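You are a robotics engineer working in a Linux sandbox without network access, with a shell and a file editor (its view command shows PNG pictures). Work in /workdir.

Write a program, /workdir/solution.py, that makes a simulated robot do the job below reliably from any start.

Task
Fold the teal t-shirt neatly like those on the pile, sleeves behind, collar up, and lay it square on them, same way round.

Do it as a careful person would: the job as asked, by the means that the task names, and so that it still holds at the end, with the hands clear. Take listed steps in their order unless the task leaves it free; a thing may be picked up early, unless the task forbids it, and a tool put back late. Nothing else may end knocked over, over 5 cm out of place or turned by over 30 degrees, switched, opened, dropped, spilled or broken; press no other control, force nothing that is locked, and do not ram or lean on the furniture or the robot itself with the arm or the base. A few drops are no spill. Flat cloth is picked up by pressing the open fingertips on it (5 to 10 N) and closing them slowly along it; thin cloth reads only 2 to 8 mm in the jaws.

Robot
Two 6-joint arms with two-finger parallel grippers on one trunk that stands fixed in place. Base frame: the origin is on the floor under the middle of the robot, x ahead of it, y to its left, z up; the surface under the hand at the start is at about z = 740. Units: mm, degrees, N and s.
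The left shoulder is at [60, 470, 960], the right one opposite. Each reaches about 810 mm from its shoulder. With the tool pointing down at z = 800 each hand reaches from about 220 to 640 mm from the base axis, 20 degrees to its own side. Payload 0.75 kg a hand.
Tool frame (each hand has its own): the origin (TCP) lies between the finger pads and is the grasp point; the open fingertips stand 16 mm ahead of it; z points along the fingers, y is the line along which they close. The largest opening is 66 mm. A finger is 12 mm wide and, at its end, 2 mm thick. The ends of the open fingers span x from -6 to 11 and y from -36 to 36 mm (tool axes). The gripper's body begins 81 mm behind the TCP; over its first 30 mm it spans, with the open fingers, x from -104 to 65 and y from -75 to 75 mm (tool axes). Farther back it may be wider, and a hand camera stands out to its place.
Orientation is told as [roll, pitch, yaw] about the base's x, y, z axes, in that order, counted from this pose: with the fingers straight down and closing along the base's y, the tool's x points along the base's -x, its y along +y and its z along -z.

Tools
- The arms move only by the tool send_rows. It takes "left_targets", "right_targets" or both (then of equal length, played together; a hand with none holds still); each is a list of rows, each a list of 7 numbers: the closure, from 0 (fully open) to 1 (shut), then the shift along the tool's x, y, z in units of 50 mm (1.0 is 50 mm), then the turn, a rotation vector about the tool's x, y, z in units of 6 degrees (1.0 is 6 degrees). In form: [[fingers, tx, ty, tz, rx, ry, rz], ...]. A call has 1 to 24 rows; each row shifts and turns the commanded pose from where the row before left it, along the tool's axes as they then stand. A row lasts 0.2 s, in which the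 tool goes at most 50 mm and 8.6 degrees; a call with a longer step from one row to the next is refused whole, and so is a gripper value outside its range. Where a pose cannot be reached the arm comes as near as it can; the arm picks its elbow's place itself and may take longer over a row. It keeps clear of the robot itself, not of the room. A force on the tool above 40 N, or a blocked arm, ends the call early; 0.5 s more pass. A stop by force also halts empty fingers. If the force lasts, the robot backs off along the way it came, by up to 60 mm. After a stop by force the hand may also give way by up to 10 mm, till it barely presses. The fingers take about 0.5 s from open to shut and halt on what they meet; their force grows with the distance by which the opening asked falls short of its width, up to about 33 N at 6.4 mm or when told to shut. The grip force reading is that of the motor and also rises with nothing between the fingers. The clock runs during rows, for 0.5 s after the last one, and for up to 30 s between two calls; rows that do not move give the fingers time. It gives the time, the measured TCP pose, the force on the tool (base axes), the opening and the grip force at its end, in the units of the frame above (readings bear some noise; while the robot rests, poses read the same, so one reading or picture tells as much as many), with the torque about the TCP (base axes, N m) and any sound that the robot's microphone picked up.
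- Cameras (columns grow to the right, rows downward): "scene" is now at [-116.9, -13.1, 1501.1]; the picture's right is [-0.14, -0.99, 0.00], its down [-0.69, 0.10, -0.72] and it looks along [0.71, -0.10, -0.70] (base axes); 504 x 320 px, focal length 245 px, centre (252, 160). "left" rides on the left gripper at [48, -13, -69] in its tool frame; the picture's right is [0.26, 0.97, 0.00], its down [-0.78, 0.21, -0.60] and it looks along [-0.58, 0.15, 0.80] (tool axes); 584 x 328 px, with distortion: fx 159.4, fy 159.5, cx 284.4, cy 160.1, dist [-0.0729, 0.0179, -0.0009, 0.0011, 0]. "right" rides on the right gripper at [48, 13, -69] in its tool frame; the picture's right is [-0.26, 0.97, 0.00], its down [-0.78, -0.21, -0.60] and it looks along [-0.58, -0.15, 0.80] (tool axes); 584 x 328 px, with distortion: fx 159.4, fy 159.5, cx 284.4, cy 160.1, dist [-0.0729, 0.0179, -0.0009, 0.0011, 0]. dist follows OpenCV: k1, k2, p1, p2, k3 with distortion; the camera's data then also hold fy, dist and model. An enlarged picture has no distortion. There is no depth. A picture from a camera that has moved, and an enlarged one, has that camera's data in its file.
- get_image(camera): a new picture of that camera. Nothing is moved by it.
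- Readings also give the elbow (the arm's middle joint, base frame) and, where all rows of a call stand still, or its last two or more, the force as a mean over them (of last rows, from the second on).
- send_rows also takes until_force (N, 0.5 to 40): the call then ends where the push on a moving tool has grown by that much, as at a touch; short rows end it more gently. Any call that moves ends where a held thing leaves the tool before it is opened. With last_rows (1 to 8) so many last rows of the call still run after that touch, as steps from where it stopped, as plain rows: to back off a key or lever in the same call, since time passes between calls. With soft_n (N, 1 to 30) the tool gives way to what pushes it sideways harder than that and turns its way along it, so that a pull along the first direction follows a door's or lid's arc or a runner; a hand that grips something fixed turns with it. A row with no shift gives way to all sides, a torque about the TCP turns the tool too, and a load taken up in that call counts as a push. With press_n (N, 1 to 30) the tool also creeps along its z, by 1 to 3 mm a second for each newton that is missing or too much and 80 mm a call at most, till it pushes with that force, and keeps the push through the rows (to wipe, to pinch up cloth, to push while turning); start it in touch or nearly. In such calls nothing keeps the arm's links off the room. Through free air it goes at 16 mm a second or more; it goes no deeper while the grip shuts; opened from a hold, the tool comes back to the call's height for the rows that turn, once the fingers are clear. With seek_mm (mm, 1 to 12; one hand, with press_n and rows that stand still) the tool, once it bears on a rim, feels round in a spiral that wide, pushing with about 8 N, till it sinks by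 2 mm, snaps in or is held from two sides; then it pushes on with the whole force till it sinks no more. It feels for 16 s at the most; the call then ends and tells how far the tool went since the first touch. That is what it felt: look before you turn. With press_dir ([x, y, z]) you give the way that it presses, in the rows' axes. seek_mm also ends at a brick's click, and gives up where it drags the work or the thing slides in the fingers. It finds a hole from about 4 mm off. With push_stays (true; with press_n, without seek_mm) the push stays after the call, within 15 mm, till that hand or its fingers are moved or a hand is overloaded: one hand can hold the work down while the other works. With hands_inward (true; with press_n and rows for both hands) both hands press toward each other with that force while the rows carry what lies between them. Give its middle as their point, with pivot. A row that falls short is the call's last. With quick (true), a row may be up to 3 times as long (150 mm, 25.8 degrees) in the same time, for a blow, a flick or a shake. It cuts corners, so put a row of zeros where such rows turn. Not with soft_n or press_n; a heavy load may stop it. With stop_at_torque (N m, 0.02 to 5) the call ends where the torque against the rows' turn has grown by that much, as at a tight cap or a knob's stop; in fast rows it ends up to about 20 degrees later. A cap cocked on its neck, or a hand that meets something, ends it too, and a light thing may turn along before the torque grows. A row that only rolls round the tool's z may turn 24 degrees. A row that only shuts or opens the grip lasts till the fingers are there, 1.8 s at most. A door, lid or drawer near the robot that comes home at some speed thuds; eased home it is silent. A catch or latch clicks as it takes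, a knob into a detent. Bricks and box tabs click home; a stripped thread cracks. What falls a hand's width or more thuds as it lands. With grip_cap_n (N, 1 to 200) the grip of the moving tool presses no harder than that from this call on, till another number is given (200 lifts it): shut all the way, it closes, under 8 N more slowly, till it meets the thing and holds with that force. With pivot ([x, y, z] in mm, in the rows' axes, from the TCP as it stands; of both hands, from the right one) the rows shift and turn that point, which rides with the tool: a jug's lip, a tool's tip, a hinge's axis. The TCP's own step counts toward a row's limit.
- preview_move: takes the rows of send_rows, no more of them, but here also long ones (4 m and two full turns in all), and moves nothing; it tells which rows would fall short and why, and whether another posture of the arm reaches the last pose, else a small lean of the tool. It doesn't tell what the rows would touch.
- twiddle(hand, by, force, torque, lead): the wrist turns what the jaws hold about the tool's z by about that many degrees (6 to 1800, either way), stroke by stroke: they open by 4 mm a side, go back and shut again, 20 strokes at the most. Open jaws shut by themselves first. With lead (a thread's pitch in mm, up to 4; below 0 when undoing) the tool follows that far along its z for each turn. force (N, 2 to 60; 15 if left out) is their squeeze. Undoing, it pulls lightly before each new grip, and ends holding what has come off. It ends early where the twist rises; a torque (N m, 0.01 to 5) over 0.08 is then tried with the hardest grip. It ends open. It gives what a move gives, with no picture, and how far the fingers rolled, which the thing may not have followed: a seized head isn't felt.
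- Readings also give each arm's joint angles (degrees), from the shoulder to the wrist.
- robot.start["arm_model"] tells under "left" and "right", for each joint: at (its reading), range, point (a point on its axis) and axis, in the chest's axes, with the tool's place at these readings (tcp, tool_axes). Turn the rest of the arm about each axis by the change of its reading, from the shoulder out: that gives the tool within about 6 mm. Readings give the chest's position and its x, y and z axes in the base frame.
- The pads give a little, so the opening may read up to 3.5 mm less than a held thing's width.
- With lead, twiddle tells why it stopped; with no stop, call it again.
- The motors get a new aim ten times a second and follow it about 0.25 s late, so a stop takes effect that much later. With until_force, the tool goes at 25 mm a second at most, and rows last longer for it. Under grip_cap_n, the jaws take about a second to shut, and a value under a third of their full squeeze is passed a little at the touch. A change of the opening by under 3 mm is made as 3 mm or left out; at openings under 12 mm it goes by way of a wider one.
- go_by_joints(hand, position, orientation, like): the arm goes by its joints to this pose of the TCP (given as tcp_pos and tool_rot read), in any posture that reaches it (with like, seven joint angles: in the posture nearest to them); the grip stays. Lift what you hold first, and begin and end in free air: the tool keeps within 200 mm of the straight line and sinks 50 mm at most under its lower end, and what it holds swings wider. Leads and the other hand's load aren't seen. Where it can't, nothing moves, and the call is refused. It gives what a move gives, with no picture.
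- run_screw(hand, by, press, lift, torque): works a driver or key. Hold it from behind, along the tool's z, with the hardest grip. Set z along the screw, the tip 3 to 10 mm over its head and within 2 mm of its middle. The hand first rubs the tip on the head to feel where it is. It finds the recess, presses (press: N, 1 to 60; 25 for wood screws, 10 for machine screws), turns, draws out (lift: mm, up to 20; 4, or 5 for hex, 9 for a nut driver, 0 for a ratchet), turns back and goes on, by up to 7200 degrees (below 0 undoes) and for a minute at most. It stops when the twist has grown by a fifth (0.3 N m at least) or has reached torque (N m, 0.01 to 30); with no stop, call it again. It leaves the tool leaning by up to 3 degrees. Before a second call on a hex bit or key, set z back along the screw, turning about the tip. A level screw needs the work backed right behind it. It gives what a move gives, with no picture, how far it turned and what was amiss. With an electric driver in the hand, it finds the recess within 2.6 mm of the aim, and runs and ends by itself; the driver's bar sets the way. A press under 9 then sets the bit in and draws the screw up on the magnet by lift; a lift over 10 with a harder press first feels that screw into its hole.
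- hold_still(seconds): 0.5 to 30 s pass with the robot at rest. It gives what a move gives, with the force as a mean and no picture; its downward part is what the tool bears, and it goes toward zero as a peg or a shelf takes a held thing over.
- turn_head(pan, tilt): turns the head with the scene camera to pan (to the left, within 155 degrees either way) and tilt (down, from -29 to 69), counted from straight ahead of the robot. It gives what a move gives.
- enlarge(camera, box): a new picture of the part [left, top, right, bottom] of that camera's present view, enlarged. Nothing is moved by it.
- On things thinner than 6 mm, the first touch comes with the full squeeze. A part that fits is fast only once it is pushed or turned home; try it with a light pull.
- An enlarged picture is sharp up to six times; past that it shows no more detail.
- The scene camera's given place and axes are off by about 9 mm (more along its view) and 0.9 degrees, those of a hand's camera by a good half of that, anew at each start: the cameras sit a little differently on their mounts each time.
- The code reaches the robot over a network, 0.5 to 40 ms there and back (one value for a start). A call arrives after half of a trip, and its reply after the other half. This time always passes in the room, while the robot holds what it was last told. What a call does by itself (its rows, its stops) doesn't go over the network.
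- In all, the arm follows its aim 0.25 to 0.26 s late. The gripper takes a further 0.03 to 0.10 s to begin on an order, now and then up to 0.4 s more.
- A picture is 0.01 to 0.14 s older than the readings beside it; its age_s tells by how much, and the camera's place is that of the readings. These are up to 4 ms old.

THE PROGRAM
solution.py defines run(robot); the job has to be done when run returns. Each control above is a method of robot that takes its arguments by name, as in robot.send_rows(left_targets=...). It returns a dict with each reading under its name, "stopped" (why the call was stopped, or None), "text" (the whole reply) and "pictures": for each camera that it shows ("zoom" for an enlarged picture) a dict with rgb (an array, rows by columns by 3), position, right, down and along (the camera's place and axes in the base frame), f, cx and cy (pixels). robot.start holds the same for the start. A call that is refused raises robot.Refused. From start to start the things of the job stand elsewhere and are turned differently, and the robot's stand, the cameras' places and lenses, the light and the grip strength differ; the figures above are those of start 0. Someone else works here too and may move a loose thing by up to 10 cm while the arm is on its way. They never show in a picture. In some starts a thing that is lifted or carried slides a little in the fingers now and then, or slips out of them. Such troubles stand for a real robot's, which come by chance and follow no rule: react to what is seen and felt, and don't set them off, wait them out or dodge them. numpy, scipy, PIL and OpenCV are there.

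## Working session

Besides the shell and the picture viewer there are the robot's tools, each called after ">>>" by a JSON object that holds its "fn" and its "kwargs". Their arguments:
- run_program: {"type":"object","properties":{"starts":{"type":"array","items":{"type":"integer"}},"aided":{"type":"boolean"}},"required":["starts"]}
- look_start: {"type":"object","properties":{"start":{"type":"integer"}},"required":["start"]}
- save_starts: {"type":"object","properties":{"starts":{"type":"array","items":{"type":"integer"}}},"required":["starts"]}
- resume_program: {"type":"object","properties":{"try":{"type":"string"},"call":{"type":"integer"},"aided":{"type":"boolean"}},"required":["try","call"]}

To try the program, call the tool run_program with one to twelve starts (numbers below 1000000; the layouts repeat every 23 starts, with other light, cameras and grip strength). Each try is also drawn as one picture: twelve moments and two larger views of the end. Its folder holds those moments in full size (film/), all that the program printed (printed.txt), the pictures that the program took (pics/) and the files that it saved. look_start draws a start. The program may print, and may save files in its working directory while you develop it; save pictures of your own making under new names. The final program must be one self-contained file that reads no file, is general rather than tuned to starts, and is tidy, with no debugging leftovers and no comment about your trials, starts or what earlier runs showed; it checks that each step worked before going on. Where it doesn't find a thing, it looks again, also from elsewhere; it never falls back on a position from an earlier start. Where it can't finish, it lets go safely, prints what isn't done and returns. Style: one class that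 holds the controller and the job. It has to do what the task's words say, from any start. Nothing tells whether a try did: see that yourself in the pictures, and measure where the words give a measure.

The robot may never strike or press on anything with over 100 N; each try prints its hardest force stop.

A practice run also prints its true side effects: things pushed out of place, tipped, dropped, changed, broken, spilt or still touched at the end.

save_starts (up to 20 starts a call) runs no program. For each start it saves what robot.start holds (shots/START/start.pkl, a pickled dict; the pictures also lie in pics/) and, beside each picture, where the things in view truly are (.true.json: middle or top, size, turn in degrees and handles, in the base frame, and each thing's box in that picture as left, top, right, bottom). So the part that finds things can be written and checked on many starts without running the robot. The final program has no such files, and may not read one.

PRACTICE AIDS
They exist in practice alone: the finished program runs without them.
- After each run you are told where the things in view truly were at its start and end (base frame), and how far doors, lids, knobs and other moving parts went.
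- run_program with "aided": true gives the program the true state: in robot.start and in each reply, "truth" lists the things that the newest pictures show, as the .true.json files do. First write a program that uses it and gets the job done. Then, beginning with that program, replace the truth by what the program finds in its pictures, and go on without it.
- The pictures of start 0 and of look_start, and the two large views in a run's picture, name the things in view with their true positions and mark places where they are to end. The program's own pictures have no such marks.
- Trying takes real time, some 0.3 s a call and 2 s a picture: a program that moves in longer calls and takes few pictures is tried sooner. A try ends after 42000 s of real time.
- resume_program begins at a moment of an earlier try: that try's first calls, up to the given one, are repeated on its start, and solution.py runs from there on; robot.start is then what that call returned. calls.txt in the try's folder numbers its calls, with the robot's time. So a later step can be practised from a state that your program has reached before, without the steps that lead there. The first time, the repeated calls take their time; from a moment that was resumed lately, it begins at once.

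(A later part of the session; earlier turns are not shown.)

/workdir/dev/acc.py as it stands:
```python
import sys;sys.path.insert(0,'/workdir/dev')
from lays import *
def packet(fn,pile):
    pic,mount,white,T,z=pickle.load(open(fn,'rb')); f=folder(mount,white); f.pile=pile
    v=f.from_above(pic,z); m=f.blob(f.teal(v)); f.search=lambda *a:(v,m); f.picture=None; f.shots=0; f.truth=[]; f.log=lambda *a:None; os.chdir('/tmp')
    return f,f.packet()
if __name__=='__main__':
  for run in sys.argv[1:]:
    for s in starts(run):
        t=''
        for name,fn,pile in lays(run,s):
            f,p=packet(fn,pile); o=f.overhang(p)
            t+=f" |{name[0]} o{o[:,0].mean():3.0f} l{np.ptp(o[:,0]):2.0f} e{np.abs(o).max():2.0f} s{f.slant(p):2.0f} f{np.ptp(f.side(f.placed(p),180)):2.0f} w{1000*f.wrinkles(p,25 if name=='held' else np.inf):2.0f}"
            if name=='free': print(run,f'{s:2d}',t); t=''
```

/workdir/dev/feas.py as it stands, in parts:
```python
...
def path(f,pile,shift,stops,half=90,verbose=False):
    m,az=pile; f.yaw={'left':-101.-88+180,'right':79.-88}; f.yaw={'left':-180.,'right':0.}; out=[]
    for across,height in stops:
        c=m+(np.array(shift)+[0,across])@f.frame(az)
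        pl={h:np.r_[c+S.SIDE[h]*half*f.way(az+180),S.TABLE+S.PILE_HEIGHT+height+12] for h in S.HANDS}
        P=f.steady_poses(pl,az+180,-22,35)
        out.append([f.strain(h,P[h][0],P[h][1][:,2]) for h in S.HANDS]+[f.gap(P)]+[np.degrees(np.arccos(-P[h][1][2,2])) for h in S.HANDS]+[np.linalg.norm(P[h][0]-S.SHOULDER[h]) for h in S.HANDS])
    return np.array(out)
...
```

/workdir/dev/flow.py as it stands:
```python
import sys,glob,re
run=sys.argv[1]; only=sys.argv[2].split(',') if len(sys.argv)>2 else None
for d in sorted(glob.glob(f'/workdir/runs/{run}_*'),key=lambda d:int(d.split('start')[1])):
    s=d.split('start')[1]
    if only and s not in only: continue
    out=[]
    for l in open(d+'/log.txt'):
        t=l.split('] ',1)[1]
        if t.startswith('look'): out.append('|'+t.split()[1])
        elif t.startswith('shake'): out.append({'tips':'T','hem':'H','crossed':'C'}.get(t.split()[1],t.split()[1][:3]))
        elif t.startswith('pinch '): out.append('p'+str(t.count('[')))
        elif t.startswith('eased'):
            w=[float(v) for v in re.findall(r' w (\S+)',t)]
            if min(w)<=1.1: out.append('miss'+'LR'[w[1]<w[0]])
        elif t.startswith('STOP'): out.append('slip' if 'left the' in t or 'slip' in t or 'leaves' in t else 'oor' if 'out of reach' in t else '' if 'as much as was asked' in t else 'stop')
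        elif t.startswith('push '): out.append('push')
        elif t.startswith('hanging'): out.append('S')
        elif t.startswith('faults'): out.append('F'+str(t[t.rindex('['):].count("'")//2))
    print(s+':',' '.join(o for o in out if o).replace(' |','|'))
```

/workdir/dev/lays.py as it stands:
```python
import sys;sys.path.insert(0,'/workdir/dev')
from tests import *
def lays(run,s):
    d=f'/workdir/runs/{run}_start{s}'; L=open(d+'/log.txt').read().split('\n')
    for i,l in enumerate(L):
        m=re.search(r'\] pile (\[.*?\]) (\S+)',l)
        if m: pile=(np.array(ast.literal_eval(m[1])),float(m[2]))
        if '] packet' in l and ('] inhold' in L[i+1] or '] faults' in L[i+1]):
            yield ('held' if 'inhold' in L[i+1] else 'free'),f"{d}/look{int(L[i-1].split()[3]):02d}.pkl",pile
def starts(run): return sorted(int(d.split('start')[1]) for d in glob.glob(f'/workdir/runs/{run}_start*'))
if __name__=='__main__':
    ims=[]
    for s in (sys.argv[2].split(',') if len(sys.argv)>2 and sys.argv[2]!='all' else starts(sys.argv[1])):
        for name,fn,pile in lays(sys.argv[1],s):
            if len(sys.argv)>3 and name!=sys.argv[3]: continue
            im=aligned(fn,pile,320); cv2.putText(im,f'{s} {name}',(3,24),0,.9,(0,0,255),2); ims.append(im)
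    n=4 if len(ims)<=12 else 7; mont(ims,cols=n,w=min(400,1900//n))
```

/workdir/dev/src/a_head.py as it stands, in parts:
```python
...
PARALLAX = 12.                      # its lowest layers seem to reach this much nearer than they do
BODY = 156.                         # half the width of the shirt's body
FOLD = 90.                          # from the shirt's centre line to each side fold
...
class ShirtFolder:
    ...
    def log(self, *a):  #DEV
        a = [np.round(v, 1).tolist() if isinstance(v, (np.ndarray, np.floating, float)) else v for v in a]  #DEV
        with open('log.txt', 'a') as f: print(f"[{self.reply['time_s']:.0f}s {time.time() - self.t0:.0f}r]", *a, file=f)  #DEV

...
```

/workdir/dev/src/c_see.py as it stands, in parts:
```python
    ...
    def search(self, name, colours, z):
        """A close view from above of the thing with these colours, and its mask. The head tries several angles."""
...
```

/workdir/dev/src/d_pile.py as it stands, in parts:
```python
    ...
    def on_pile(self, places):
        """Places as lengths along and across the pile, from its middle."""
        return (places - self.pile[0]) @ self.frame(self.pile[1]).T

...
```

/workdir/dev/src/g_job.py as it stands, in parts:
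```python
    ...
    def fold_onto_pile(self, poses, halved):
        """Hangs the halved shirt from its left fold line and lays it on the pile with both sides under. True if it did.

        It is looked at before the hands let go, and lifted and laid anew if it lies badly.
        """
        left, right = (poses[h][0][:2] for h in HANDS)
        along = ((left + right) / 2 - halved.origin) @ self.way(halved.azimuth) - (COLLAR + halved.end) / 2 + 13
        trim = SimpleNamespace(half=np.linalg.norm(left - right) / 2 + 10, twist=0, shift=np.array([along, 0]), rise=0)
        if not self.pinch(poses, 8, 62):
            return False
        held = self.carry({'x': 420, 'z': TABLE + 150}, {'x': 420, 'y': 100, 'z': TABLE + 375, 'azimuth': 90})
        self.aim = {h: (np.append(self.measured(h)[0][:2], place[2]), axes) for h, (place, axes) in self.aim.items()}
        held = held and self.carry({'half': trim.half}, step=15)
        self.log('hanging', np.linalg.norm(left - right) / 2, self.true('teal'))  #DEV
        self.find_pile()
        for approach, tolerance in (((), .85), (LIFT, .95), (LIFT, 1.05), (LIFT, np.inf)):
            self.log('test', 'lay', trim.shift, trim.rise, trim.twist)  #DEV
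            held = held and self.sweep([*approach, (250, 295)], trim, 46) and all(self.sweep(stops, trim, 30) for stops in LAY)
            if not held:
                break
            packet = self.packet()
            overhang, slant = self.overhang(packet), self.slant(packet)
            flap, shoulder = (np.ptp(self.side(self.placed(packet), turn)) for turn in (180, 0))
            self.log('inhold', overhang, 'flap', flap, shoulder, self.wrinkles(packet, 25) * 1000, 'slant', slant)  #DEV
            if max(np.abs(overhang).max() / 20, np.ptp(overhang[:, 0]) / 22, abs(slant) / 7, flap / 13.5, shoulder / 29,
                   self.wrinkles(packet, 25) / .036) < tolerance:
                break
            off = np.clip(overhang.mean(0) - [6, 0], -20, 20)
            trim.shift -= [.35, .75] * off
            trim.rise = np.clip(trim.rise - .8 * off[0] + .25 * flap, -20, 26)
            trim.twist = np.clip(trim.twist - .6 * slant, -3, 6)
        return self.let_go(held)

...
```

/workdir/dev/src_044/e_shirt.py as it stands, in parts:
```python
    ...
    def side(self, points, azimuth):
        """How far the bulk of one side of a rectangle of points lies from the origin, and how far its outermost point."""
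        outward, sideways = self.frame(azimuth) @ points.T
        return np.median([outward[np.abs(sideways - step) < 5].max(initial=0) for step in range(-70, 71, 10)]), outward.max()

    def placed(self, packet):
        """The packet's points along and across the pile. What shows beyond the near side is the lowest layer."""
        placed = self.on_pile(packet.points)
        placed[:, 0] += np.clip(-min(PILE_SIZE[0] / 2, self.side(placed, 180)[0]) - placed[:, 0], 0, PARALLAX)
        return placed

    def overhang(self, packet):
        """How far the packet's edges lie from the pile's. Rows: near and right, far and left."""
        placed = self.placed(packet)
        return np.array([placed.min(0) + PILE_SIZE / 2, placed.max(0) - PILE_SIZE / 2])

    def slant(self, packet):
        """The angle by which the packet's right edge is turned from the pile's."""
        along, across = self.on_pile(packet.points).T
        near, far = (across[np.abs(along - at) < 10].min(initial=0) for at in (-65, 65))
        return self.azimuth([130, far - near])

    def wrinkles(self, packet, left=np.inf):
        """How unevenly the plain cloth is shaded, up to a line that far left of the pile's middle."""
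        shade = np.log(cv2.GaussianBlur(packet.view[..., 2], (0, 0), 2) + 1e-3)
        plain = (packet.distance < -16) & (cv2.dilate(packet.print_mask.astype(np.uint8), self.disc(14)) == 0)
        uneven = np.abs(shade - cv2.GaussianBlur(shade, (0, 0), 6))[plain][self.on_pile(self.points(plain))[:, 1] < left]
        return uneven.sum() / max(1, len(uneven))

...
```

>>> {"fn": "run_program", "kwargs": {"starts": [135,158,146,169,151,148,143,144,155,157,147,154], "aided": true}}

```text
start 135: the program ran to its end; ended at 238 s after 178 calls; force stops 0; side effects: none; picture: runs/045_start135/film.png
truly, at the start (base frame, mm): teal crew t-shirt middle [550.0, 114.0, 768.0], its own corners (two of the hem, then the upper outer ends) [[491.0, 141.0, 742.0], [505.0, 51.0, 742.0], [530.0, 19.0, 741.0], [520.0, 202.0, 741.0]], the middle of its top edge [645.0, 77.0, 742.0], 21% lying open; folded red crew t-shirt middle [531.0, -339.0, 771.0], turned -111.0 degrees; folded blue crew t-shirt middle [537.0, -347.0, 750.0], turned -113.0 degrees
truly, at the end (base frame, mm): teal crew t-shirt middle [519.0, -339.0, 793.0], its own corners (two of the hem, then the upper outer ends) [[631.0, -328.0, 783.0], [611.0, -377.0, 783.0], [540.0, -290.0, 782.0], [550.0, -384.0, 791.0]], the middle of its top edge [629.0, -374.0, 788.0], 27% lying open

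start 158: the program ran to its end; ended at 199 s after 153 calls; force stops 0; side effects: none; picture: runs/045_start158/film.png
truly, at the start (base frame, mm): teal crew t-shirt middle [550.0, 114.0, 768.0], its own corners (two of the hem, then the upper outer ends) [[491.0, 141.0, 742.0], [505.0, 51.0, 742.0], [530.0, 19.0, 741.0], [520.0, 202.0, 741.0]], the middle of its top edge [645.0, 77.0, 742.0], 21% lying open; folded red crew t-shirt middle [531.0, -339.0, 771.0], turned -111.0 degrees; folded blue crew t-shirt middle [537.0, -347.0, 750.0], turned -113.0 degrees
truly, at the end (base frame, mm): teal crew t-shirt middle [528.0, -319.0, 793.0], its own corners (two of the hem, then the upper outer ends) [[624.0, -340.0, 783.0], [615.0, -378.0, 783.0], [538.0, -269.0, 782.0], [567.0, -374.0, 792.0]], the middle of its top edge [632.0, -361.0, 789.0], 28% lying open

start 146: the program ran to its end; ended at 570 s after 404 calls; force stops 0; side effects: none; picture: runs/045_start146/film.png
truly, at the start (base frame, mm): teal crew t-shirt middle [411.0, 115.0, 768.0], its own corners (two of the hem, then the upper outer ends) [[346.0, 117.0, 742.0], [395.0, 39.0, 742.0], [431.0, 20.0, 741.0], [349.0, 184.0, 741.0]], the middle of its top edge [513.0, 119.0, 742.0], 20% lying open; folded red crew t-shirt middle [430.0, -385.0, 771.0], turned -101.0 degrees; folded blue crew t-shirt middle [438.0, -399.0, 750.0], turned -104.0 degrees
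truly, at the end (base frame, mm): teal crew t-shirt middle [432.0, -388.0, 792.0], its own corners (two of the hem, then the upper outer ends) [[518.0, -389.0, 784.0], [504.0, -439.0, 783.0], [450.0, -351.0, 782.0], [482.0, -435.0, 790.0]], the middle of its top edge [541.0, -426.0, 782.0], 29% lying open; folded red crew t-shirt middle [432.0, -398.0, 771.0], turned -104.0 degrees; folded blue crew t-shirt middle [451.0, -391.0, 750.0], turned -104.0 degrees

start 169: the program ran to its end; ended at 195 s after 146 calls; force stops 0; side effects: none; picture: runs/045_start169/film.png
truly, at the start (base frame, mm): teal crew t-shirt middle [411.0, 115.0, 768.0], its own corners (two of the hem, then the upper outer ends) [[346.0, 117.0, 742.0], [395.0, 39.0, 742.0], [431.0, 20.0, 741.0], [349.0, 184.0, 741.0]], the middle of its top edge [513.0, 119.0, 742.0], 20% lying open; folded red crew t-shirt middle [430.0, -385.0, 771.0], turned -101.0 degrees; folded blue crew t-shirt middle [438.0, -399.0, 750.0], turned -104.0 degrees
truly, at the end (base frame, mm): teal crew t-shirt middle [444.0, -395.0, 792.0], its own corners (two of the hem, then the upper outer ends) [[557.0, -381.0, 783.0], [519.0, -452.0, 783.0], [452.0, -378.0, 782.0], [483.0, -441.0, 788.0]], the middle of its top edge [559.0, -409.0, 785.0], 29% lying open; folded red crew t-shirt middle [439.0, -414.0, 771.0], turned -101.0 degrees; folded blue crew t-shirt middle [456.0, -400.0, 750.0], turned -104.0 degrees

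start 151: the program ran to its end; ended at 193 s after 143 calls; force stops 0; side effects: none; picture: runs/045_start151/film.png
truly, at the start (base frame, mm): teal crew t-shirt middle [439.0, 66.0, 768.0], its own corners (two of the hem, then the upper outer ends) [[384.0, 102.0, 742.0], [385.0, 10.0, 742.0], [406.0, -25.0, 741.0], [422.0, 158.0, 741.0]], the middle of its top edge [528.0, 16.0, 742.0], 20% lying open; folded red crew t-shirt middle [450.0, -357.0, 771.0], turned -115.0 degrees; folded blue crew t-shirt middle [455.0, -363.0, 750.0], turned -117.0 degrees
truly, at the end (base frame, mm): teal crew t-shirt middle [426.0, -368.0, 791.0], its own corners (two of the hem, then the upper outer ends) [[552.0, -375.0, 783.0], [485.0, -408.0, 783.0], [452.0, -346.0, 783.0], [440.0, -414.0, 792.0]], the middle of its top edge [539.0, -401.0, 787.0], 30% lying open; folded red crew t-shirt middle [432.0, -378.0, 771.0], turned -113.0 degrees; folded blue crew t-shirt middle [450.0, -363.0, 750.0], turned -117.0 degrees

start 148: the program ran to its end; ended at 213 s after 169 calls; force stops 0; side effects: none; picture: runs/045_start148/film.png
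truly, at the start (base frame, mm): teal crew t-shirt middle [557.0, 186.0, 768.0], its own corners (two of the hem, then the upper outer ends) [[498.0, 214.0, 742.0], [511.0, 123.0, 742.0], [537.0, 91.0, 741.0], [527.0, 274.0, 741.0]], the middle of its top edge [652.0, 149.0, 742.0], 21% lying open; folded red crew t-shirt middle [542.0, -304.0, 771.0], turned -103.0 degrees; folded blue crew t-shirt middle [550.0, -317.0, 750.0], turned -105.0 degrees
truly, at the end (base frame, mm): teal crew t-shirt middle [550.0, -287.0, 794.0], its own corners (two of the hem, then the upper outer ends) [[665.0, -282.0, 783.0], [631.0, -301.0, 783.0], [604.0, -248.0, 783.0], [550.0, -339.0, 791.0]], the middle of its top edge [656.0, -320.0, 786.0], 26% lying open; yellow wide-footed mug middle [3.0, 737.0, 772.0], turned 30.0 degrees

start 143: the program ran to its end; ended at 196 s after 147 calls; force stops 0; side effects: none; picture: runs/045_start143/film.png
truly, at the start (base frame, mm): teal crew t-shirt middle [416.0, 44.0, 768.0], its own corners (two of the hem, then the upper outer ends) [[351.0, 49.0, 742.0], [397.0, -31.0, 742.0], [432.0, -51.0, 741.0], [357.0, 116.0, 741.0]], the middle of its top edge [518.0, 44.0, 742.0], 21% lying open; folded red crew t-shirt middle [360.0, -413.0, 771.0], turned -90.0 degrees; folded blue crew t-shirt middle [371.0, -422.0, 750.0], turned -93.0 degrees
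truly, at the end (base frame, mm): teal crew t-shirt middle [343.0, -419.0, 792.0], its own corners (two of the hem, then the upper outer ends) [[456.0, -392.0, 783.0], [407.0, -455.0, 783.0], [346.0, -389.0, 783.0], [389.0, -461.0, 790.0]], the middle of its top edge [460.0, -442.0, 783.0], 30% lying open; folded red crew t-shirt middle [350.0, -419.0, 771.0], turned -99.0 degrees; folded blue crew t-shirt middle [360.0, -429.0, 750.0], turned -101.0 degrees

start 144: the program ran to its end; ended at 205 s after 145 calls; force stops 0; side effects: none; picture: runs/045_start144/film.png
truly, at the start (base frame, mm): teal crew t-shirt middle [325.0, 105.0, 768.0], its own corners (two of the hem, then the upper outer ends) [[267.0, 136.0, 742.0], [277.0, 45.0, 742.0], [301.0, 11.0, 741.0], [299.0, 195.0, 741.0]], the middle of its top edge [419.0, 64.0, 742.0], 20% lying open; folded red crew t-shirt middle [446.0, -388.0, 771.0], turned -72.0 degrees; folded blue crew t-shirt middle [459.0, -388.0, 750.0], turned -74.0 degrees
truly, at the end (base frame, mm): teal crew t-shirt middle [418.0, -392.0, 794.0], its own corners (two of the hem, then the upper outer ends) [[515.0, -308.0, 783.0], [491.0, -366.0, 783.0], [418.0, -337.0, 783.0], [459.0, -416.0, 791.0]], the middle of its top edge [530.0, -361.0, 784.0], 28% lying open; folded red crew t-shirt middle [426.0, -397.0, 771.0], turned -73.0 degrees; folded blue crew t-shirt middle [438.0, -393.0, 750.0], turned -75.0 degrees

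start 155: the program ran to its end; ended at 187 s after 142 calls; force stops 0; side effects: none; picture: runs/045_start155/film.png
truly, at the start (base frame, mm): teal crew t-shirt middle [381.0, 117.0, 768.0], its own corners (two of the hem, then the upper outer ends) [[319.0, 137.0, 742.0], [344.0, 49.0, 742.0], [374.0, 21.0, 741.0], [340.0, 201.0, 741.0]], the middle of its top edge [480.0, 94.0, 742.0], 20% lying open; folded red crew t-shirt middle [469.0, -318.0, 771.0], turned -77.0 degrees; folded blue crew t-shirt middle [483.0, -317.0, 750.0], turned -80.0 degrees
truly, at the end (base frame, mm): teal crew t-shirt middle [466.0, -318.0, 793.0], its own corners (two of the hem, then the upper outer ends) [[541.0, -288.0, 783.0], [565.0, -326.0, 783.0], [475.0, -259.0, 783.0], [516.0, -343.0, 791.0]], the middle of its top edge [585.0, -289.0, 781.0], 29% lying open

start 157: the program ran to its end; ended at 227 s after 159 calls; force stops 0; side effects: none; picture: runs/045_start157/film.png
truly, at the start (base frame, mm): teal crew t-shirt middle [427.0, 85.0, 768.0], its own corners (two of the hem, then the upper outer ends) [[362.0, 82.0, 742.0], [417.0, 8.0, 742.0], [454.0, -8.0, 741.0], [359.0, 149.0, 741.0]], the middle of its top edge [528.0, 97.0, 742.0], 20% lying open; folded red crew t-shirt middle [470.0, -212.0, 771.0], turned -72.0 degrees; folded blue crew t-shirt middle [483.0, -212.0, 750.0], turned -75.0 degrees
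truly, at the end (base frame, mm): teal crew t-shirt middle [468.0, -199.0, 794.0], its own corners (two of the hem, then the upper outer ends) [[566.0, -137.0, 783.0], [545.0, -180.0, 783.0], [452.0, -157.0, 783.0], [523.0, -215.0, 791.0]], the middle of its top edge [573.0, -154.0, 787.0], 28% lying open

start 147: the program ran to its end; ended at 203 s after 147 calls; force stops 0; side effects: none; picture: runs/045_start147/film.png
truly, at the start (base frame, mm): teal crew t-shirt middle [484.0, 153.0, 768.0], its own corners (two of the hem, then the upper outer ends) [[420.0, 167.0, 742.0], [452.0, 82.0, 742.0], [485.0, 56.0, 741.0], [436.0, 233.0, 741.0]], the middle of its top edge [585.0, 137.0, 742.0], 20% lying open; folded red crew t-shirt middle [391.0, -245.0, 771.0], turned -83.0 degrees; folded blue crew t-shirt middle [404.0, -248.0, 750.0], turned -86.0 degrees
truly, at the end (base frame, mm): teal crew t-shirt middle [390.0, -243.0, 793.0], its own corners (two of the hem, then the upper outer ends) [[492.0, -178.0, 782.0], [472.0, -250.0, 783.0], [398.0, -195.0, 783.0], [439.0, -261.0, 792.0]], the middle of its top edge [501.0, -237.0, 786.0], 28% lying open

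start 154: the program ran to its end; ended at 200 s after 147 calls; force stops 0; side effects: none; picture: runs/045_start154/film.png
truly, at the start (base frame, mm): teal crew t-shirt middle [408.0, 39.0, 768.0], its own corners (two of the hem, then the upper outer ends) [[343.0, 39.0, 742.0], [395.0, -37.0, 742.0], [431.0, -55.0, 741.0], [343.0, 106.0, 741.0]], the middle of its top edge [510.0, 47.0, 742.0], 20% lying open; folded red crew t-shirt middle [383.0, -327.0, 771.0], turned -63.0 degrees; folded blue crew t-shirt middle [396.0, -332.0, 750.0], turned -65.0 degrees
truly, at the end (base frame, mm): teal crew t-shirt middle [390.0, -323.0, 795.0], its own corners (two of the hem, then the upper outer ends) [[460.0, -255.0, 783.0], [442.0, -293.0, 790.0], [387.0, -265.0, 783.0], [442.0, -344.0, 804.0]], the middle of its top edge [477.0, -238.0, 785.0], 29% lying open; folded red crew t-shirt middle [396.0, -315.0, 771.0], turned -55.0 degrees
```

```bash
cd /workdir; cp -r dev/src dev/src_045; python3 dev/flow.py 045; python3 dev/acc.py 045; cat > dev/peeks.py <<'E'
import re,ast,sys,glob,numpy as np
fr=lambda a:np.array([[np.cos(np.radians(a)),np.sin(np.radians(a))],[-np.sin(np.radians(a)),np.cos(np.radians(a))]])
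for d in sorted(glob.glob(f'/workdir/runs/{sys.argv[1]}_*')):
    print(d[-12:])
    for l in open(d+'/log.txt'):
        m=re.search(r'\] push (\[.*?\]) (\[.*?\]) (\S+) (\S+)',l)
        if m: print('   push',m[1],m[2],m[3],m[4]); zs=[]
        m=re.search(r'\] (pressed|pushing|repress).*\| r \[(\S+), (\S+), (\d+)\]',l)
        if m and 'zs' in dir(): zs.append(('R' if m[1]=='repress' else '')+m[4][1:])
        m=re.search(r'faults (\[.*?\]) edges (\[\[.*?\]\])',l)
        if m: print('   free edges',m[2], l.strip()[l.rindex('['):])
        m=re.search(r'peek (\w+) (.*)',l)
        if m:
            T=ast.literal_eval(m[2]); ref=T.get('red') or T.get('blue'); o=''
            if ref:
                F=fr(ref['yaw']+90); o=('red' if 'red' in T else 'BLUE')+f" {ref['centre'][:2]} {ref['yaw']+90}"
                for k in ('blue','teal'):
                    if k in T and T[k] is not ref:
                        v=F@(np.subtract(T[k]['centre'],ref['centre'])[:2])
                        if abs(v).max()<80: o+=f" {k} {v.round().tolist()}"+(f" {T[k]['yaw']-ref['yaw']}" if k=='blue' else '')
            print('      ',m[1],o,' '.join(zs) if m[1]=='after' else '')
E
python3 dev/peeks.py 045
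```

```text
135: |1 T p2|2 H p2|3 p2 oor|4 push push|5 p2 S|6|7|8 F0 push|9 push|10
143: |1 T p2|2 H p2|3 p2 oor|4 push|5 p2 S|6|7 F0 push|8
144: |1 T p2|2 H p2|3 p2 oor|4 push|5 p2 S|6|7 F0 push|8
146: |1 T p2|2 H p2|3 p2 oor|4 push|5 p2 S|6|7|8|9 F1 push|10|11|12 p1|13 push|14 T p2|15 T p2|16 H p2|17 H p2|18 sle p2|19 H p2|20 p2 oor|21 push|22 p2 S|23|24|25 F0 push|26
147: |1 T p2|2 H p2|3 p2 oor|4 push|5 p2 S|6|7 oor|8 F0 push|9
148: |1 p1 missR|2 T p2|3 H p2|4 p2 oor|5 push|6 p2 S|7|8 F0 push|9 push|10
151: |1 T p2|2 H p2|3 p2 oor|4 push|5 p2 S|6|7 F0 push|8
154: |1 T p2|2 H p2|3 p2 oor|4 push|5 p2 S|6|7 oor|8 F0 push|9
155: |1 T p2|2 H p2|3 p2 oor|4 push|5 p2 S|6|7 F0 push|8
157: |1 T p2|2 H p2|3 p2 oor|4 push|5 p2 S|6|7|8|9|10 F0 push|11
158: |1 T p2|2 H p2|3 p2 oor|4 push|5 p2 S|6|7 F0 push|8 push|9
169: |1 T p2|2 H p2|3 p2 oor|4 push|5 p2 S|6|7 F0 push|8
045 135  |h o 10 l 8 e18 s-2 f 0 w26 |h o  8 l 1 e 9 s 1 f 0 w26 |f o  9 l 0 e 9 s 0 f 0 w22
045 143  |h o -2 l14 e 8 s 1 f 9 w17 |f o -3 l12 e 9 s 1 f12 w17
045 144  |h o -1 l 0 e 9 s 2 f 6 w21 |f o  3 l 8 e 9 s 1 f 9 w18
045 146  |h o  6 l 1 e 8 s 2 f 1 w30 |h o -1 l 5 e10 s 1 f 6 w29 |h o  9 l 1 e10 s 0 f 2 w28 |f o 11 l 3 e13 s-1 f 4 w29
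045 146  |h o -4 l 9 e13 s 4 f12 w39 |h o  4 l12 e11 s-1 f 0 w24 |f o  6 l13 e12 s-1 f 0 w23
045 147  |h o  6 l22 e17 s-1 f 0 w25 |h o  5 l14 e12 s 1 f 1 w20 |f o  7 l10 e21 s 1 f 0 w16
045 148  |h o  1 l 1 e16 s-1 f 0 w21 |f o  5 l 7 e12 s-2 f 0 w21
045 151  |h o-11 l 9 e15 s 3 f 7 w18 |f o -0 l 9 e 6 s 2 f 5 w19
045 154  |h o 14 l 1 e18 s 0 f 0 w18 |h o -4 l 8 e 9 s 2 f 0 w16 |f o -1 l 2 e 7 s 1 f 0 w19
045 155  |h o  1 l 5 e 7 s 1 f 0 w21 |f o  1 l 7 e 6 s 1 f 0 w19
045 157  |h o 10 l 0 e10 s-1 f 0 w16 |h o  8 l 9 e12 s 2 f 2 w17 |h o  2 l 6 e 7 s 1 f 1 w16 |h o -1 l11 e 9 s 1 f 6 w18 |f o -3 l 6 e 8 s 1 f 6 w17
045 158  |h o  2 l 4 e 4 s-2 f 0 w20 |f o -1 l11 e 6 s-2 f 0 w20
045 169  |h o  6 l 9 e11 s-1 f 0 w18 |f o 15 l 4 e17 s-1 f 2 w17
045_start135
   push [615.9, -401.0] [481.9, -349.6] 160.0 139.2
       before  
       after  40 41 44 39 39 39
   push [351.6, -322.9] [364.7, -295.9] 64.0 64.0
       before  
       after  41 45 43 43
   free edges [[8.4, 7.6], [8.6, -1.0]] []
   push [323.5, -128.2] [469.0, -168.7] -22.5 -45.9
       before  
       after  47 48 48 47 47 46
   push [529.1, -168.4] [497.1, -219.0] 242.1 252.1
       before  
       after  41 43 45 45
045_start143
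   push [346.5, -504.4] [347.2, -276.0] 90.7 77.2
       before BLUE [371.0, -422.0] -3.0 
       after  42 42 42 41 42 43 42 50 R49
   free edges [[-9.0, -6.2], [2.5, 3.9]] []
   push [420.2, -89.4] [351.4, -312.8] 254.7 268.5
       before  
       after BLUE [360.0, -429.0] -11.0 teal [-19.0, 7.0] 42 44 45 45 46 45 45 45 45
045_start144
   push [452.1, -481.8] [384.1, -253.5] 108.9 81.9
       before BLUE [459.0, -388.0] 16.0 
       after  43 43 43 43 43 43 43 43 43
   free edges [[-0.8, 8.6], [6.8, 4.9]] []
   push [384.4, -49.6] [381.0, -304.4] 260.6 289.4
       before  
       after BLUE [438.0, -393.0] 15.0 teal [-19.0, 6.0] 41 41 42 43 43 43 43 43 43
045_start146
   push [410.4, -467.5] [447.4, -240.4] 80.8 80.8
       before BLUE [438.0, -399.0] -14.0 
       after  41 41 41 41 41 41 41 41 41
   free edges [[9.0, 7.8], [12.5, 11.2]] ['it is wrinkled']
   push [486.1, -47.5] [452.1, -280.7] 264.9 260.2
       before  
       after BLUE [460.0, -397.0] -12.0 teal [-10.0, -4.0] 40 40 42 44 45 46 46 46 46
   push [445.1, -492.7] [444.3, -477.6] 84.3 84.3
       before BLUE [460.0, -397.0] -12.0 
       after BLUE [461.0, -384.0] -10.0 41 41 41
   push [433.8, -462.3] [437.5, -250.6] 86.4 78.0
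       before BLUE [461.0, -384.0] -10.0 
       after  41 41 40 41 42 41 41 41
   free edges [[12.5, 7.7], [-0.6, 9.3]] []
   push [489.7, -60.3] [446.6, -276.1] 258.7 258.7
       before  
       after BLUE [451.0, -391.0] -14.0 teal [-19.0, -2.0] 40 40 42 44 45 45 46 45 46
045_start147
   push [388.0, -337.7] [371.1, -247.7] 97.5 92.1
       before  
       after  38 38 37 40 40
   free edges [[11.9, 10.2], [2.3, 21.3]] []
   push [376.3, -56.9] [369.8, -143.2] 271.8 276.9
       before  
       after  42 46 48 48 48
045_start148
   push [636.6, -358.8] [488.7, -348.7] 167.0 138.2
       before  
       after  43 40 44 45 46 46
   free edges [[8.5, 12.0], [1.4, 1.5]] []
   push [316.9, -184.4] [416.8, -278.8] -33.0 -20.0
       before  
       after  42 43 43 44 45 45
   push [528.4, -434.8] [553.0, -405.9] 65.2 72.4
       before  
       after  43 44 43 43
045_start151
   push [431.2, -447.9] [483.5, -254.8] 66.4 78.1
       before BLUE [455.0, -363.0] -27.0 
       after  43 45 43 44 43 43 43 43
   free edges [[-4.7, 2.0], [3.9, 5.8]] []
   push [493.6, -57.8] [491.7, -265.6] 261.4 245.4
       before  
       after BLUE [450.0, -363.0] -27.0 teal [-19.0, -15.0] 41 40 41 43 42 42 43 44
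045_start154
   push [394.2, -423.8] [306.8, -263.8] 117.4 88.6
       before BLUE [396.0, -332.0] 25.0 
       after  45 45 45 45 46 45 46
   free edges [[0.0, 7.0], [-2.0, 2.0]] []
   push [303.2, -63.9] [306.2, -252.6] 271.6 298.8
       before  
       after  41 40 40 40 40 40 41
045_start155
   push [456.7, -410.1] [414.2, -241.6] 102.6 80.2
       before  
       after  45 45 45 45 45 45 45
   free edges [[4.6, 5.8], [-1.9, 2.2]] []
   push [446.7, -40.3] [407.2, -225.0] 256.0 283.2
       before  
       after  43 41 48 39 39 39 40
045_start157
   push [448.2, -314.9] [403.7, -224.7] 106.7 87.5
       before  
       after  43 43 42 41 41
   free edges [[-6.0, 6.9], [0.3, 8.4]] []
   push [416.7, -36.3] [396.7, -128.4] 270.4 288.4
       before  
       after  40 43 47 47 46
045_start158
   push [619.1, -407.3] [480.7, -352.1] 159.6 138.0
       before  
       after  41 41 46 45 45 45
   free edges [[4.3, 1.2], [-6.3, 3.5]] []
   push [316.2, -164.3] [365.4, -186.3] -34.4 -40.4
       before  
       after  47 48 48 48
   push [347.5, -225.8] [413.8, -297.9] -31.3 -20.5
       before  
       after  46 48 47 46 46
045_start169
   push [410.6, -473.1] [450.0, -241.4] 80.3 80.3
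       before BLUE [438.0, -399.0] -14.0 
       after  41 41 41 44 41 41 41 41 41
   free edges [[12.6, 5.4], [16.8, 13.6]] []
   push [490.9, -47.1] [449.8, -284.3] 263.5 258.7
       before  
       after BLUE [456.0, -400.0] -14.0 teal [-13.0, 2.0] 42 40 43 45 45 45 46 46 46
```

```bash
cd /workdir && python3 dev/lays.py 045 all free
```

```text
(no output)
```

View /workdir/pics/a.png

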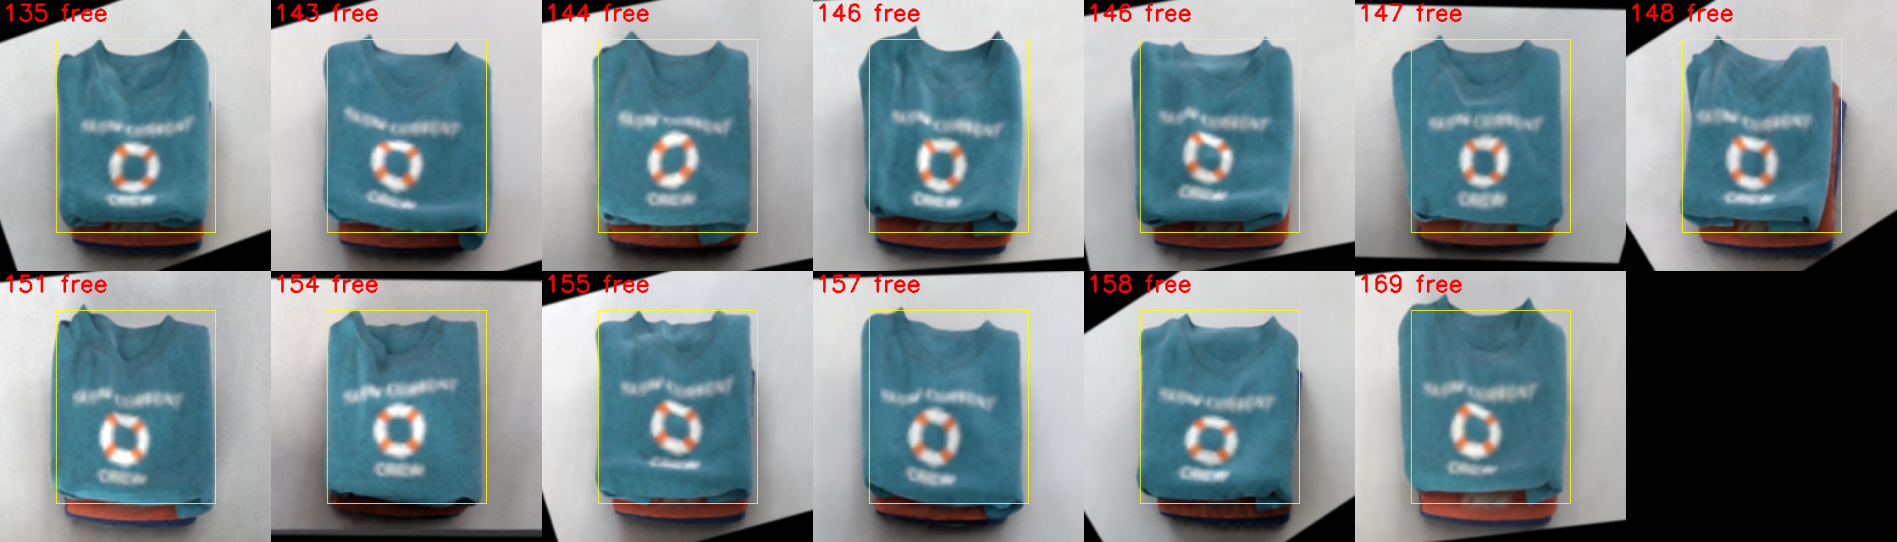

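```bash
cd /workdir && python3 - <<'E'
def R(a,b):
    global s
    assert a in s,a
    s=s.replace(a,b)
p='dev/src/g_job.py'; s=open(p).read()
R("shift=np.array([along, 0])","shift=np.array([along, -4])")
R("overhang, slant = self.overhang(packet), self.slant(packet)","overhang, slant = self.overhang(packet) + np.diag([0, SPREAD]), self.slant(packet)")
open(p,'w').write(s)
p='dev/src/a_head.py'; s=open(p).read()
R("BODY = 156.","SPREAD = 8.                         # its held edge falls this much farther out when it is let go\nBODY = 156.")
open(p,'w').write(s)
p='dev/src/e_shirt.py'; s=open(p).read()
R("> .028","> .032")
open(p,'w').write(s)
E
sh dev/build.sh; grep -h inhold runs/045_start157/log.txt runs/045_start146/log.txt runs/044_start123/log.txt runs/044_start128/log.txt runs/044_start112/log.txt| cut -c1-160; python3 dev/lays.py 045 146,157,147 held
```

```text
1055 solution.py
[164s 1911r] inhold [[10.3, 4.5], [9.9, -4.5]] flap 0.0 36.0 16.0 slant -0.8
[176s 2172r] inhold [[3.5, 0.8], [11.9, -6.3]] flap 1.8 34.2 17.5 slant 2.1
[188s 2378r] inhold [[-0.9, 5.1], [4.9, -6.5]] flap 1.3 34.1 16.200000762939453 slant 1.0
[200s 2532r] inhold [[-6.0, 6.9], [4.8, -9.2]] flap 6.0 29.4 17.600000381469727 slant 0.9
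[169s 1970r] inhold [[6.3, 8.4], [5.0, -4.8]] flap 0.6 31.5 30.299999237060547 slant 1.5
[181s 2238r] inhold [[1.1, 10.1], [-3.9, -8.4]] flap 5.8 29.8 29.200000762939453 slant 0.7
[193s 2439r] inhold [[8.9, 8.5], [8.3, -9.5]] flap 2.0 28.2 27.600000381469727 slant 0.2
[528s 4848r] inhold [[-8.4, 12.6], [0.4, -5.2]] flap 12.3 16.1 39.29999923706055 slant 3.9
[540s 5026r] inhold [[10.6, 7.9], [-1.7, -5.8]] flap 0.0 9.4 23.899999618530273 slant -1.0
[165s 1364r] inhold [[-1.0, 2.3], [6.2, -2.1]] flap 4.9 27.3 17.899999618530273 slant 2.0
[177s 1599r] inhold [[3.5, 4.1], [4.4, -4.2]] flap 2.2 28.7 17.299999237060547 slant 1.2
[189s 1802r] inhold [[4.4, 4.1], [-5.6, -6.1]] flap 0.0 26.8 18.299999237060547 slant 0.3
[160s 1572r] inhold [[9.6, 4.6], [-1.9, -2.7]] flap 0.0 28.4 19.200000762939453 slant 1.7
[171s 1747r] inhold [[5.2, 10.5], [0.3, -7.1]] flap 0.0 22.0 18.399999618530273 slant -1.0
[195s 1457r] inhold [[16.0, 11.5], [13.7, -2.0]] flap 0.0 28.0 25.700000762939453 slant -1.0
[207s 1660r] inhold [[11.7, -0.4], [9.7, -3.9]] flap 4.1 19.6 22.899999618530273 slant 2.6
```

View /workdir/pics/a.png

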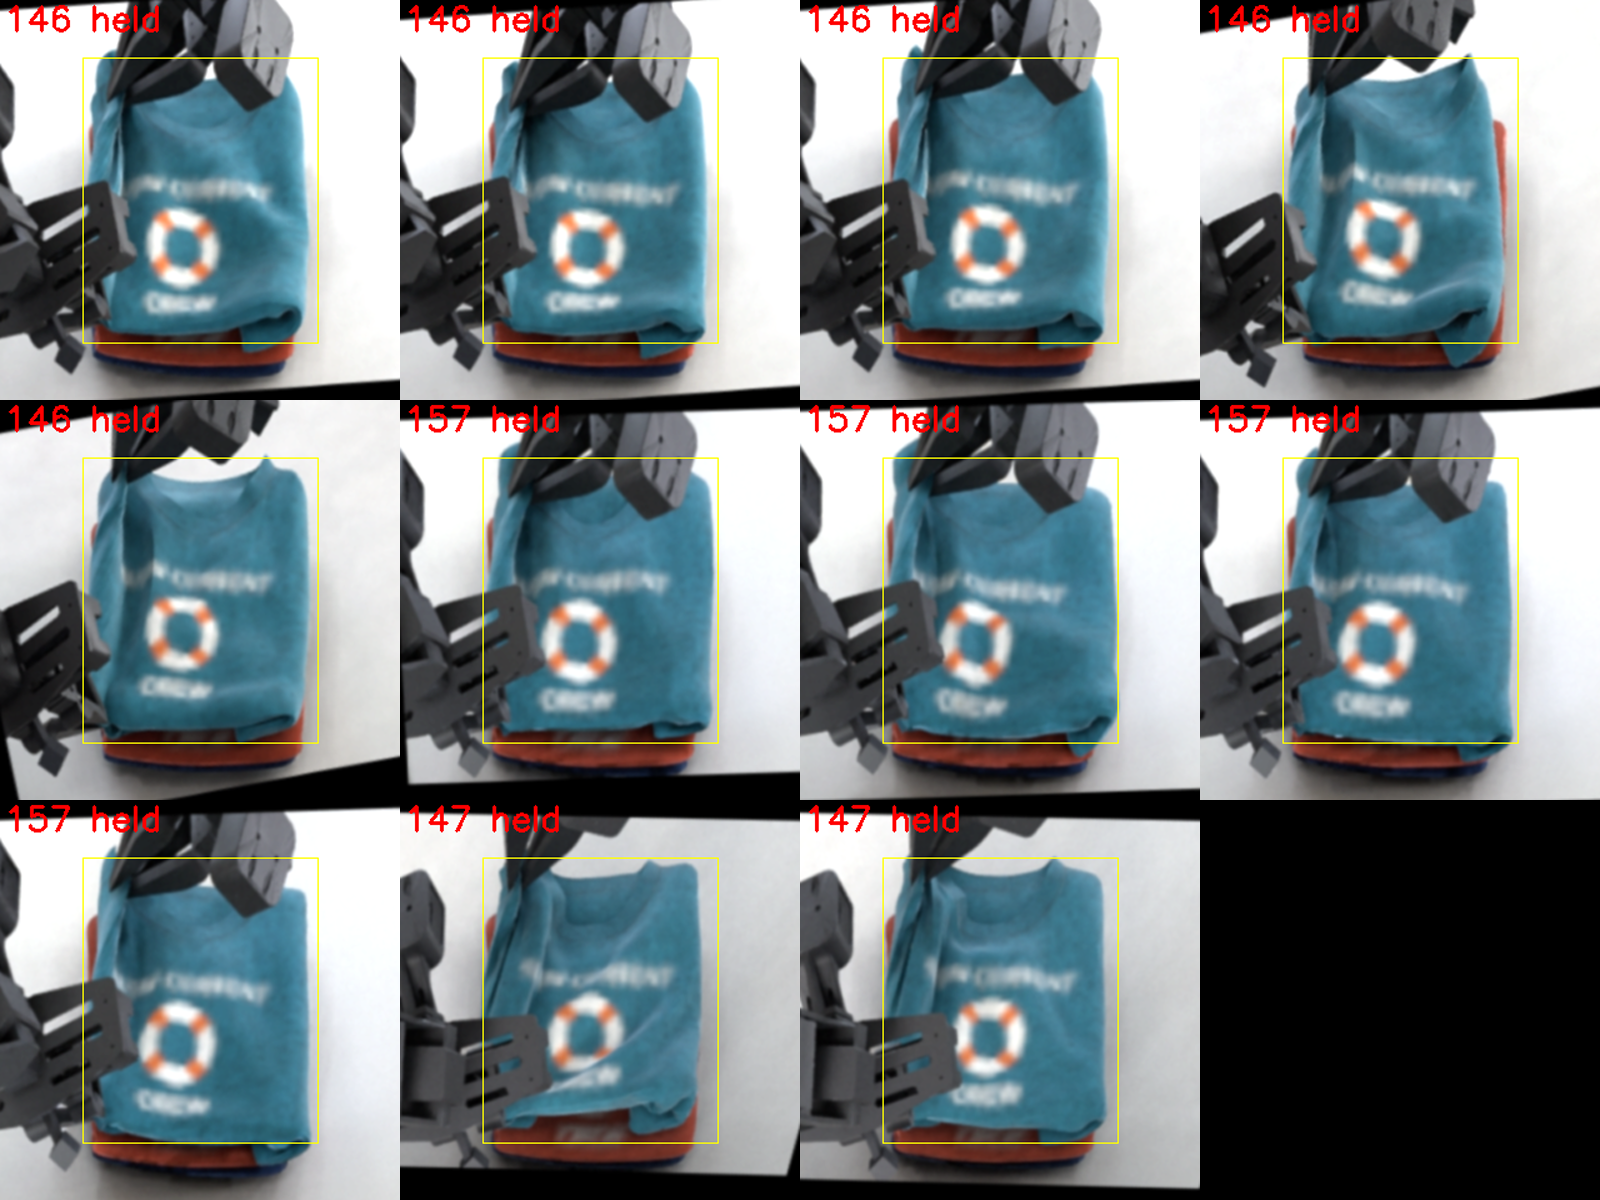

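```bash
cd /workdir && cat dev/lays.py | head -50; cat > dev/sh4.py <<'E'
import sys;sys.path.insert(0,'/workdir/dev')
from acc import *
for run in ('039','041','043','044','045'):
    for s in starts(run):
        t=''
        for name,fn,pile in lays(run,s):
            f,p=packet(fn,pile); q=f.placed(p); a=np.ptp(f.side(q,0)); 
            b=q[:,0].max()-q[q[:,1]<-20,0].max(); c=q[q[:,1]>20,0].max()-q[q[:,1]<-20,0].max()
            t+=f" |{name[0]} {a:2.0f} LR{c:3.0f}"
            if name=='free': print(run,f'{s:3d}',t); t=''
E
python3 dev/sh4.py
```

```text
import sys;sys.path.insert(0,'/workdir/dev')
from tests import *
def lays(run,s):
    d=f'/workdir/runs/{run}_start{s}'; L=open(d+'/log.txt').read().split('\n')
    for i,l in enumerate(L):
        m=re.search(r'\] pile (\[.*?\]) (\S+)',l)
        if m: pile=(np.array(ast.literal_eval(m[1])),float(m[2]))
        if '] packet' in l and ('] inhold' in L[i+1] or '] faults' in L[i+1]):
            yield ('held' if 'inhold' in L[i+1] else 'free'),f"{d}/look{int(L[i-1].split()[3]):02d}.pkl",pile
def starts(run): return sorted(int(d.split('start')[1]) for d in glob.glob(f'/workdir/runs/{run}_start*'))
if __name__=='__main__':
    ims=[]
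    for s in (sys.argv[2].split(',') if len(sys.argv)>2 and sys.argv[2]!='all' else starts(sys.argv[1])):
        for name,fn,pile in lays(sys.argv[1],s):
            if len(sys.argv)>3 and name!=sys.argv[3]: continue
            im=aligned(fn,pile,320); cv2.putText(im,f'{s} {name}',(3,24),0,.9,(0,0,255),2); ims.append(im)
    n=4 if len(ims)<=12 else 7; mont(ims,cols=n,w=min(400,1900//n))
039  20  |h 14 LR -2 |h 16 LR  2 |f 14 LR  0
039  21  |h 11 LR  3 |f  8 LR  1
039  22  |h  7 LR -5 |f 10 LR  3
039  23  |h 18 LR 12 |h 16 LR 13 |f 13 LR 12
039  35  |h 32 LR-34 |h 30 LR-25 |h 27 LR-21 |f 22 LR-17
039  36  |h 16 LR 10 |h  6 LR -2 |f 12 LR  6
039  37  |h 15 LR  3 |f 13 LR  1
039  38  |h 21 LR-18 |f 12 LR -3
039  39  |h 12 LR -8 |f 12 LR  8
039  40  |h 15 LR-10 |f 11 LR  7
039  41  |h 35 LR-35 |h 11 LR -8 |f  8 LR -3
039  42  |h 15 LR  7 |f 16 LR  9
041  47  |h 14 LR  8 |f 13 LR 10
041  48  |h 13 LR  8 |f  5 LR -1
041  49  |h 12 LR-10 |f 11 LR  0
041  50  |h 11 LR-11 |f 11 LR -1
041  51  |h 21 LR 20 |h 26 LR 26 |h 22 LR 17 |h 21 LR 20 |f 15 LR 15
041  51  |h 13 LR  8 |h 13 LR  9 |h 15 LR 11 |h 10 LR  4 |f 14 LR  9
041  52  |h 18 LR 16 |h 16 LR 13 |h 12 LR  7 |h 10 LR  8 |f  9 LR  3
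041  53  |h 13 LR  8 |f 16 LR 12
041  54  |h 16 LR -2 |f 14 LR -2
041  55  |h 17 LR-15 |h 11 LR -6 |h 10 LR  1 |f 12 LR -2
041  56  |h 13 LR  4 |f 14 LR  4
041  57  |h 10 LR  1 |f 10 LR  1
041  58  |h 29 LR-28 |h 19 LR-19 |f 16 LR-12
043  69  |h 14 LR 13 |h 20 LR -9 |f 14 LR -7
043  73  |h 16 LR -7 |f 15 LR -8
043  74  |h 16 LR 11 |f 16 LR 13
043  75  |h 14 LR  6 |f 19 LR 12
043  77  |h 16 LR 13 |h 13 LR 13 |h 17 LR 16 |f 22 LR 22
043  78  |h 14 LR -5 |h 19 LR 10 |h 16 LR 11 |h 19 LR -7 |f 13 LR -6
043  79  |h 13 LR -2 |f 14 LR -0
043  81  |h 30 LR-21 |h 20 LR-11 |f 15 LR -8
043  82  |h 21 LR 15 |f 15 LR  8
043  85  |h 23 LR-19 |f 12 LR  2
043  87  |h 36 LR-31 |f 17 LR-13
043  88  |h 18 LR -5 |f 20 LR 16
044  92  |h 13 LR  6 |f 18 LR 12
044  96  |h 13 LR-12 |f 12 LR  4
044  97  |h 19 LR 17 |f 23 LR 17
044  98  |h 13 LR -7 |f 16 LR  6
044 100  |h 17 LR 11 |f 14 LR -5
044 102  |h 20 LR 10 |h  8 LR -1 |f  8 LR -7
044 104  |h 23 LR-16 |h 16 LR -7 |f 11 LR -5
044 105  |h 11 LR  8 |f 18 LR 17
044 112  |h 28 LR-28 |h 20 LR-14 |f 17 LR -7
044 120  |h 26 LR 26 |h 21 LR 17 |h  9 LR  8 |f 17 LR 14
044 123  |h 27 LR 26 |h 29 LR 25 |h 27 LR 11 |f 21 LR 15
044 128  |h 28 LR  9 |h 22 LR 12 |f 12 LR  4
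045 135  |h 18 LR-11 |h 22 LR-10 |f 21 LR-11
045 143  |h 21 LR 12 |f 16 LR  9
045 144  |h 11 LR -7 |f 18 LR 12
045 146  |h 31 LR 23 |h 30 LR 16 |h 28 LR 22 |f 16 LR  6
045 146  |h 16 LR-15 |h  9 LR -1 |f 10 LR -3
045 147  |h  5 LR -1 |h  8 LR -5 |f 15 LR  5
045 148  |h 15 LR  7 |f 14 LR 11
045 151  |h 19 LR-15 |f 17 LR 11
045 154  |h 20 LR-12 |h 10 LR-10 |f 13 LR  6
045 155  |h 15 LR -3 |f 12 LR -1
045 157  |h 36 LR 24 |h 34 LR 37 |h 34 LR 26 |h 29 LR 31 |f 20 LR 14
045 158  |h 16 LR  9 |f 10 LR  3
045 169  |h 12 LR  6 |f 18 LR  5
```

```bash
cd /workdir && python3 - <<'E'
def R(a,b):
    global s
    assert a in s,a
    s=s.replace(a,b)
p='dev/src/g_job.py'; s=open(p).read()
R("flap, shoulder = (np.ptp(self.side(self.placed(packet), turn)) for turn in (180, 0))","flap, shoulder = np.ptp(self.side(self.placed(packet), 180)), self.shoulder(packet)")
R("shoulder / 29","shoulder / 24")
open(p,'w').write(s)
p='dev/src/e_shirt.py'; s=open(p).read()
R('''    def wrinkles(self''','''    def shoulder(self, packet):
        """How much farther the packet's right shoulder reaches than its left."""
        along, across = self.on_pile(packet.points).T
        return along[across < -20].max(initial=0) - along[across > 20].max(initial=0)

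    def wrinkles(self''')
open(p,'w').write(s)
E
sh dev/build.sh; python3 dev/mock2.py 2>&1 | tail -8; python3 -c "
print([(s,s%23) for s in (184,186,187,188,191,192,194,195,197,198,199,204)])"
```

```text
1060 solution.py
[1081] pinch [404.0, -189.0, -11.0, 0.0]
[1107] pinch [404.0, -189.0, -11.0, 0.0]
[1134] pinch [404.0, -189.0, -11.0, 0.0]
Not done: the t-shirt could not be folded
Not done: the pile is not back in its place
None
time 1165.6999999999996 calls 661
10.404740571975708
[(184, 0), (186, 2), (187, 3), (188, 4), (191, 7), (192, 8), (194, 10), (195, 11), (197, 13), (198, 14), (199, 15), (204, 20)]
```

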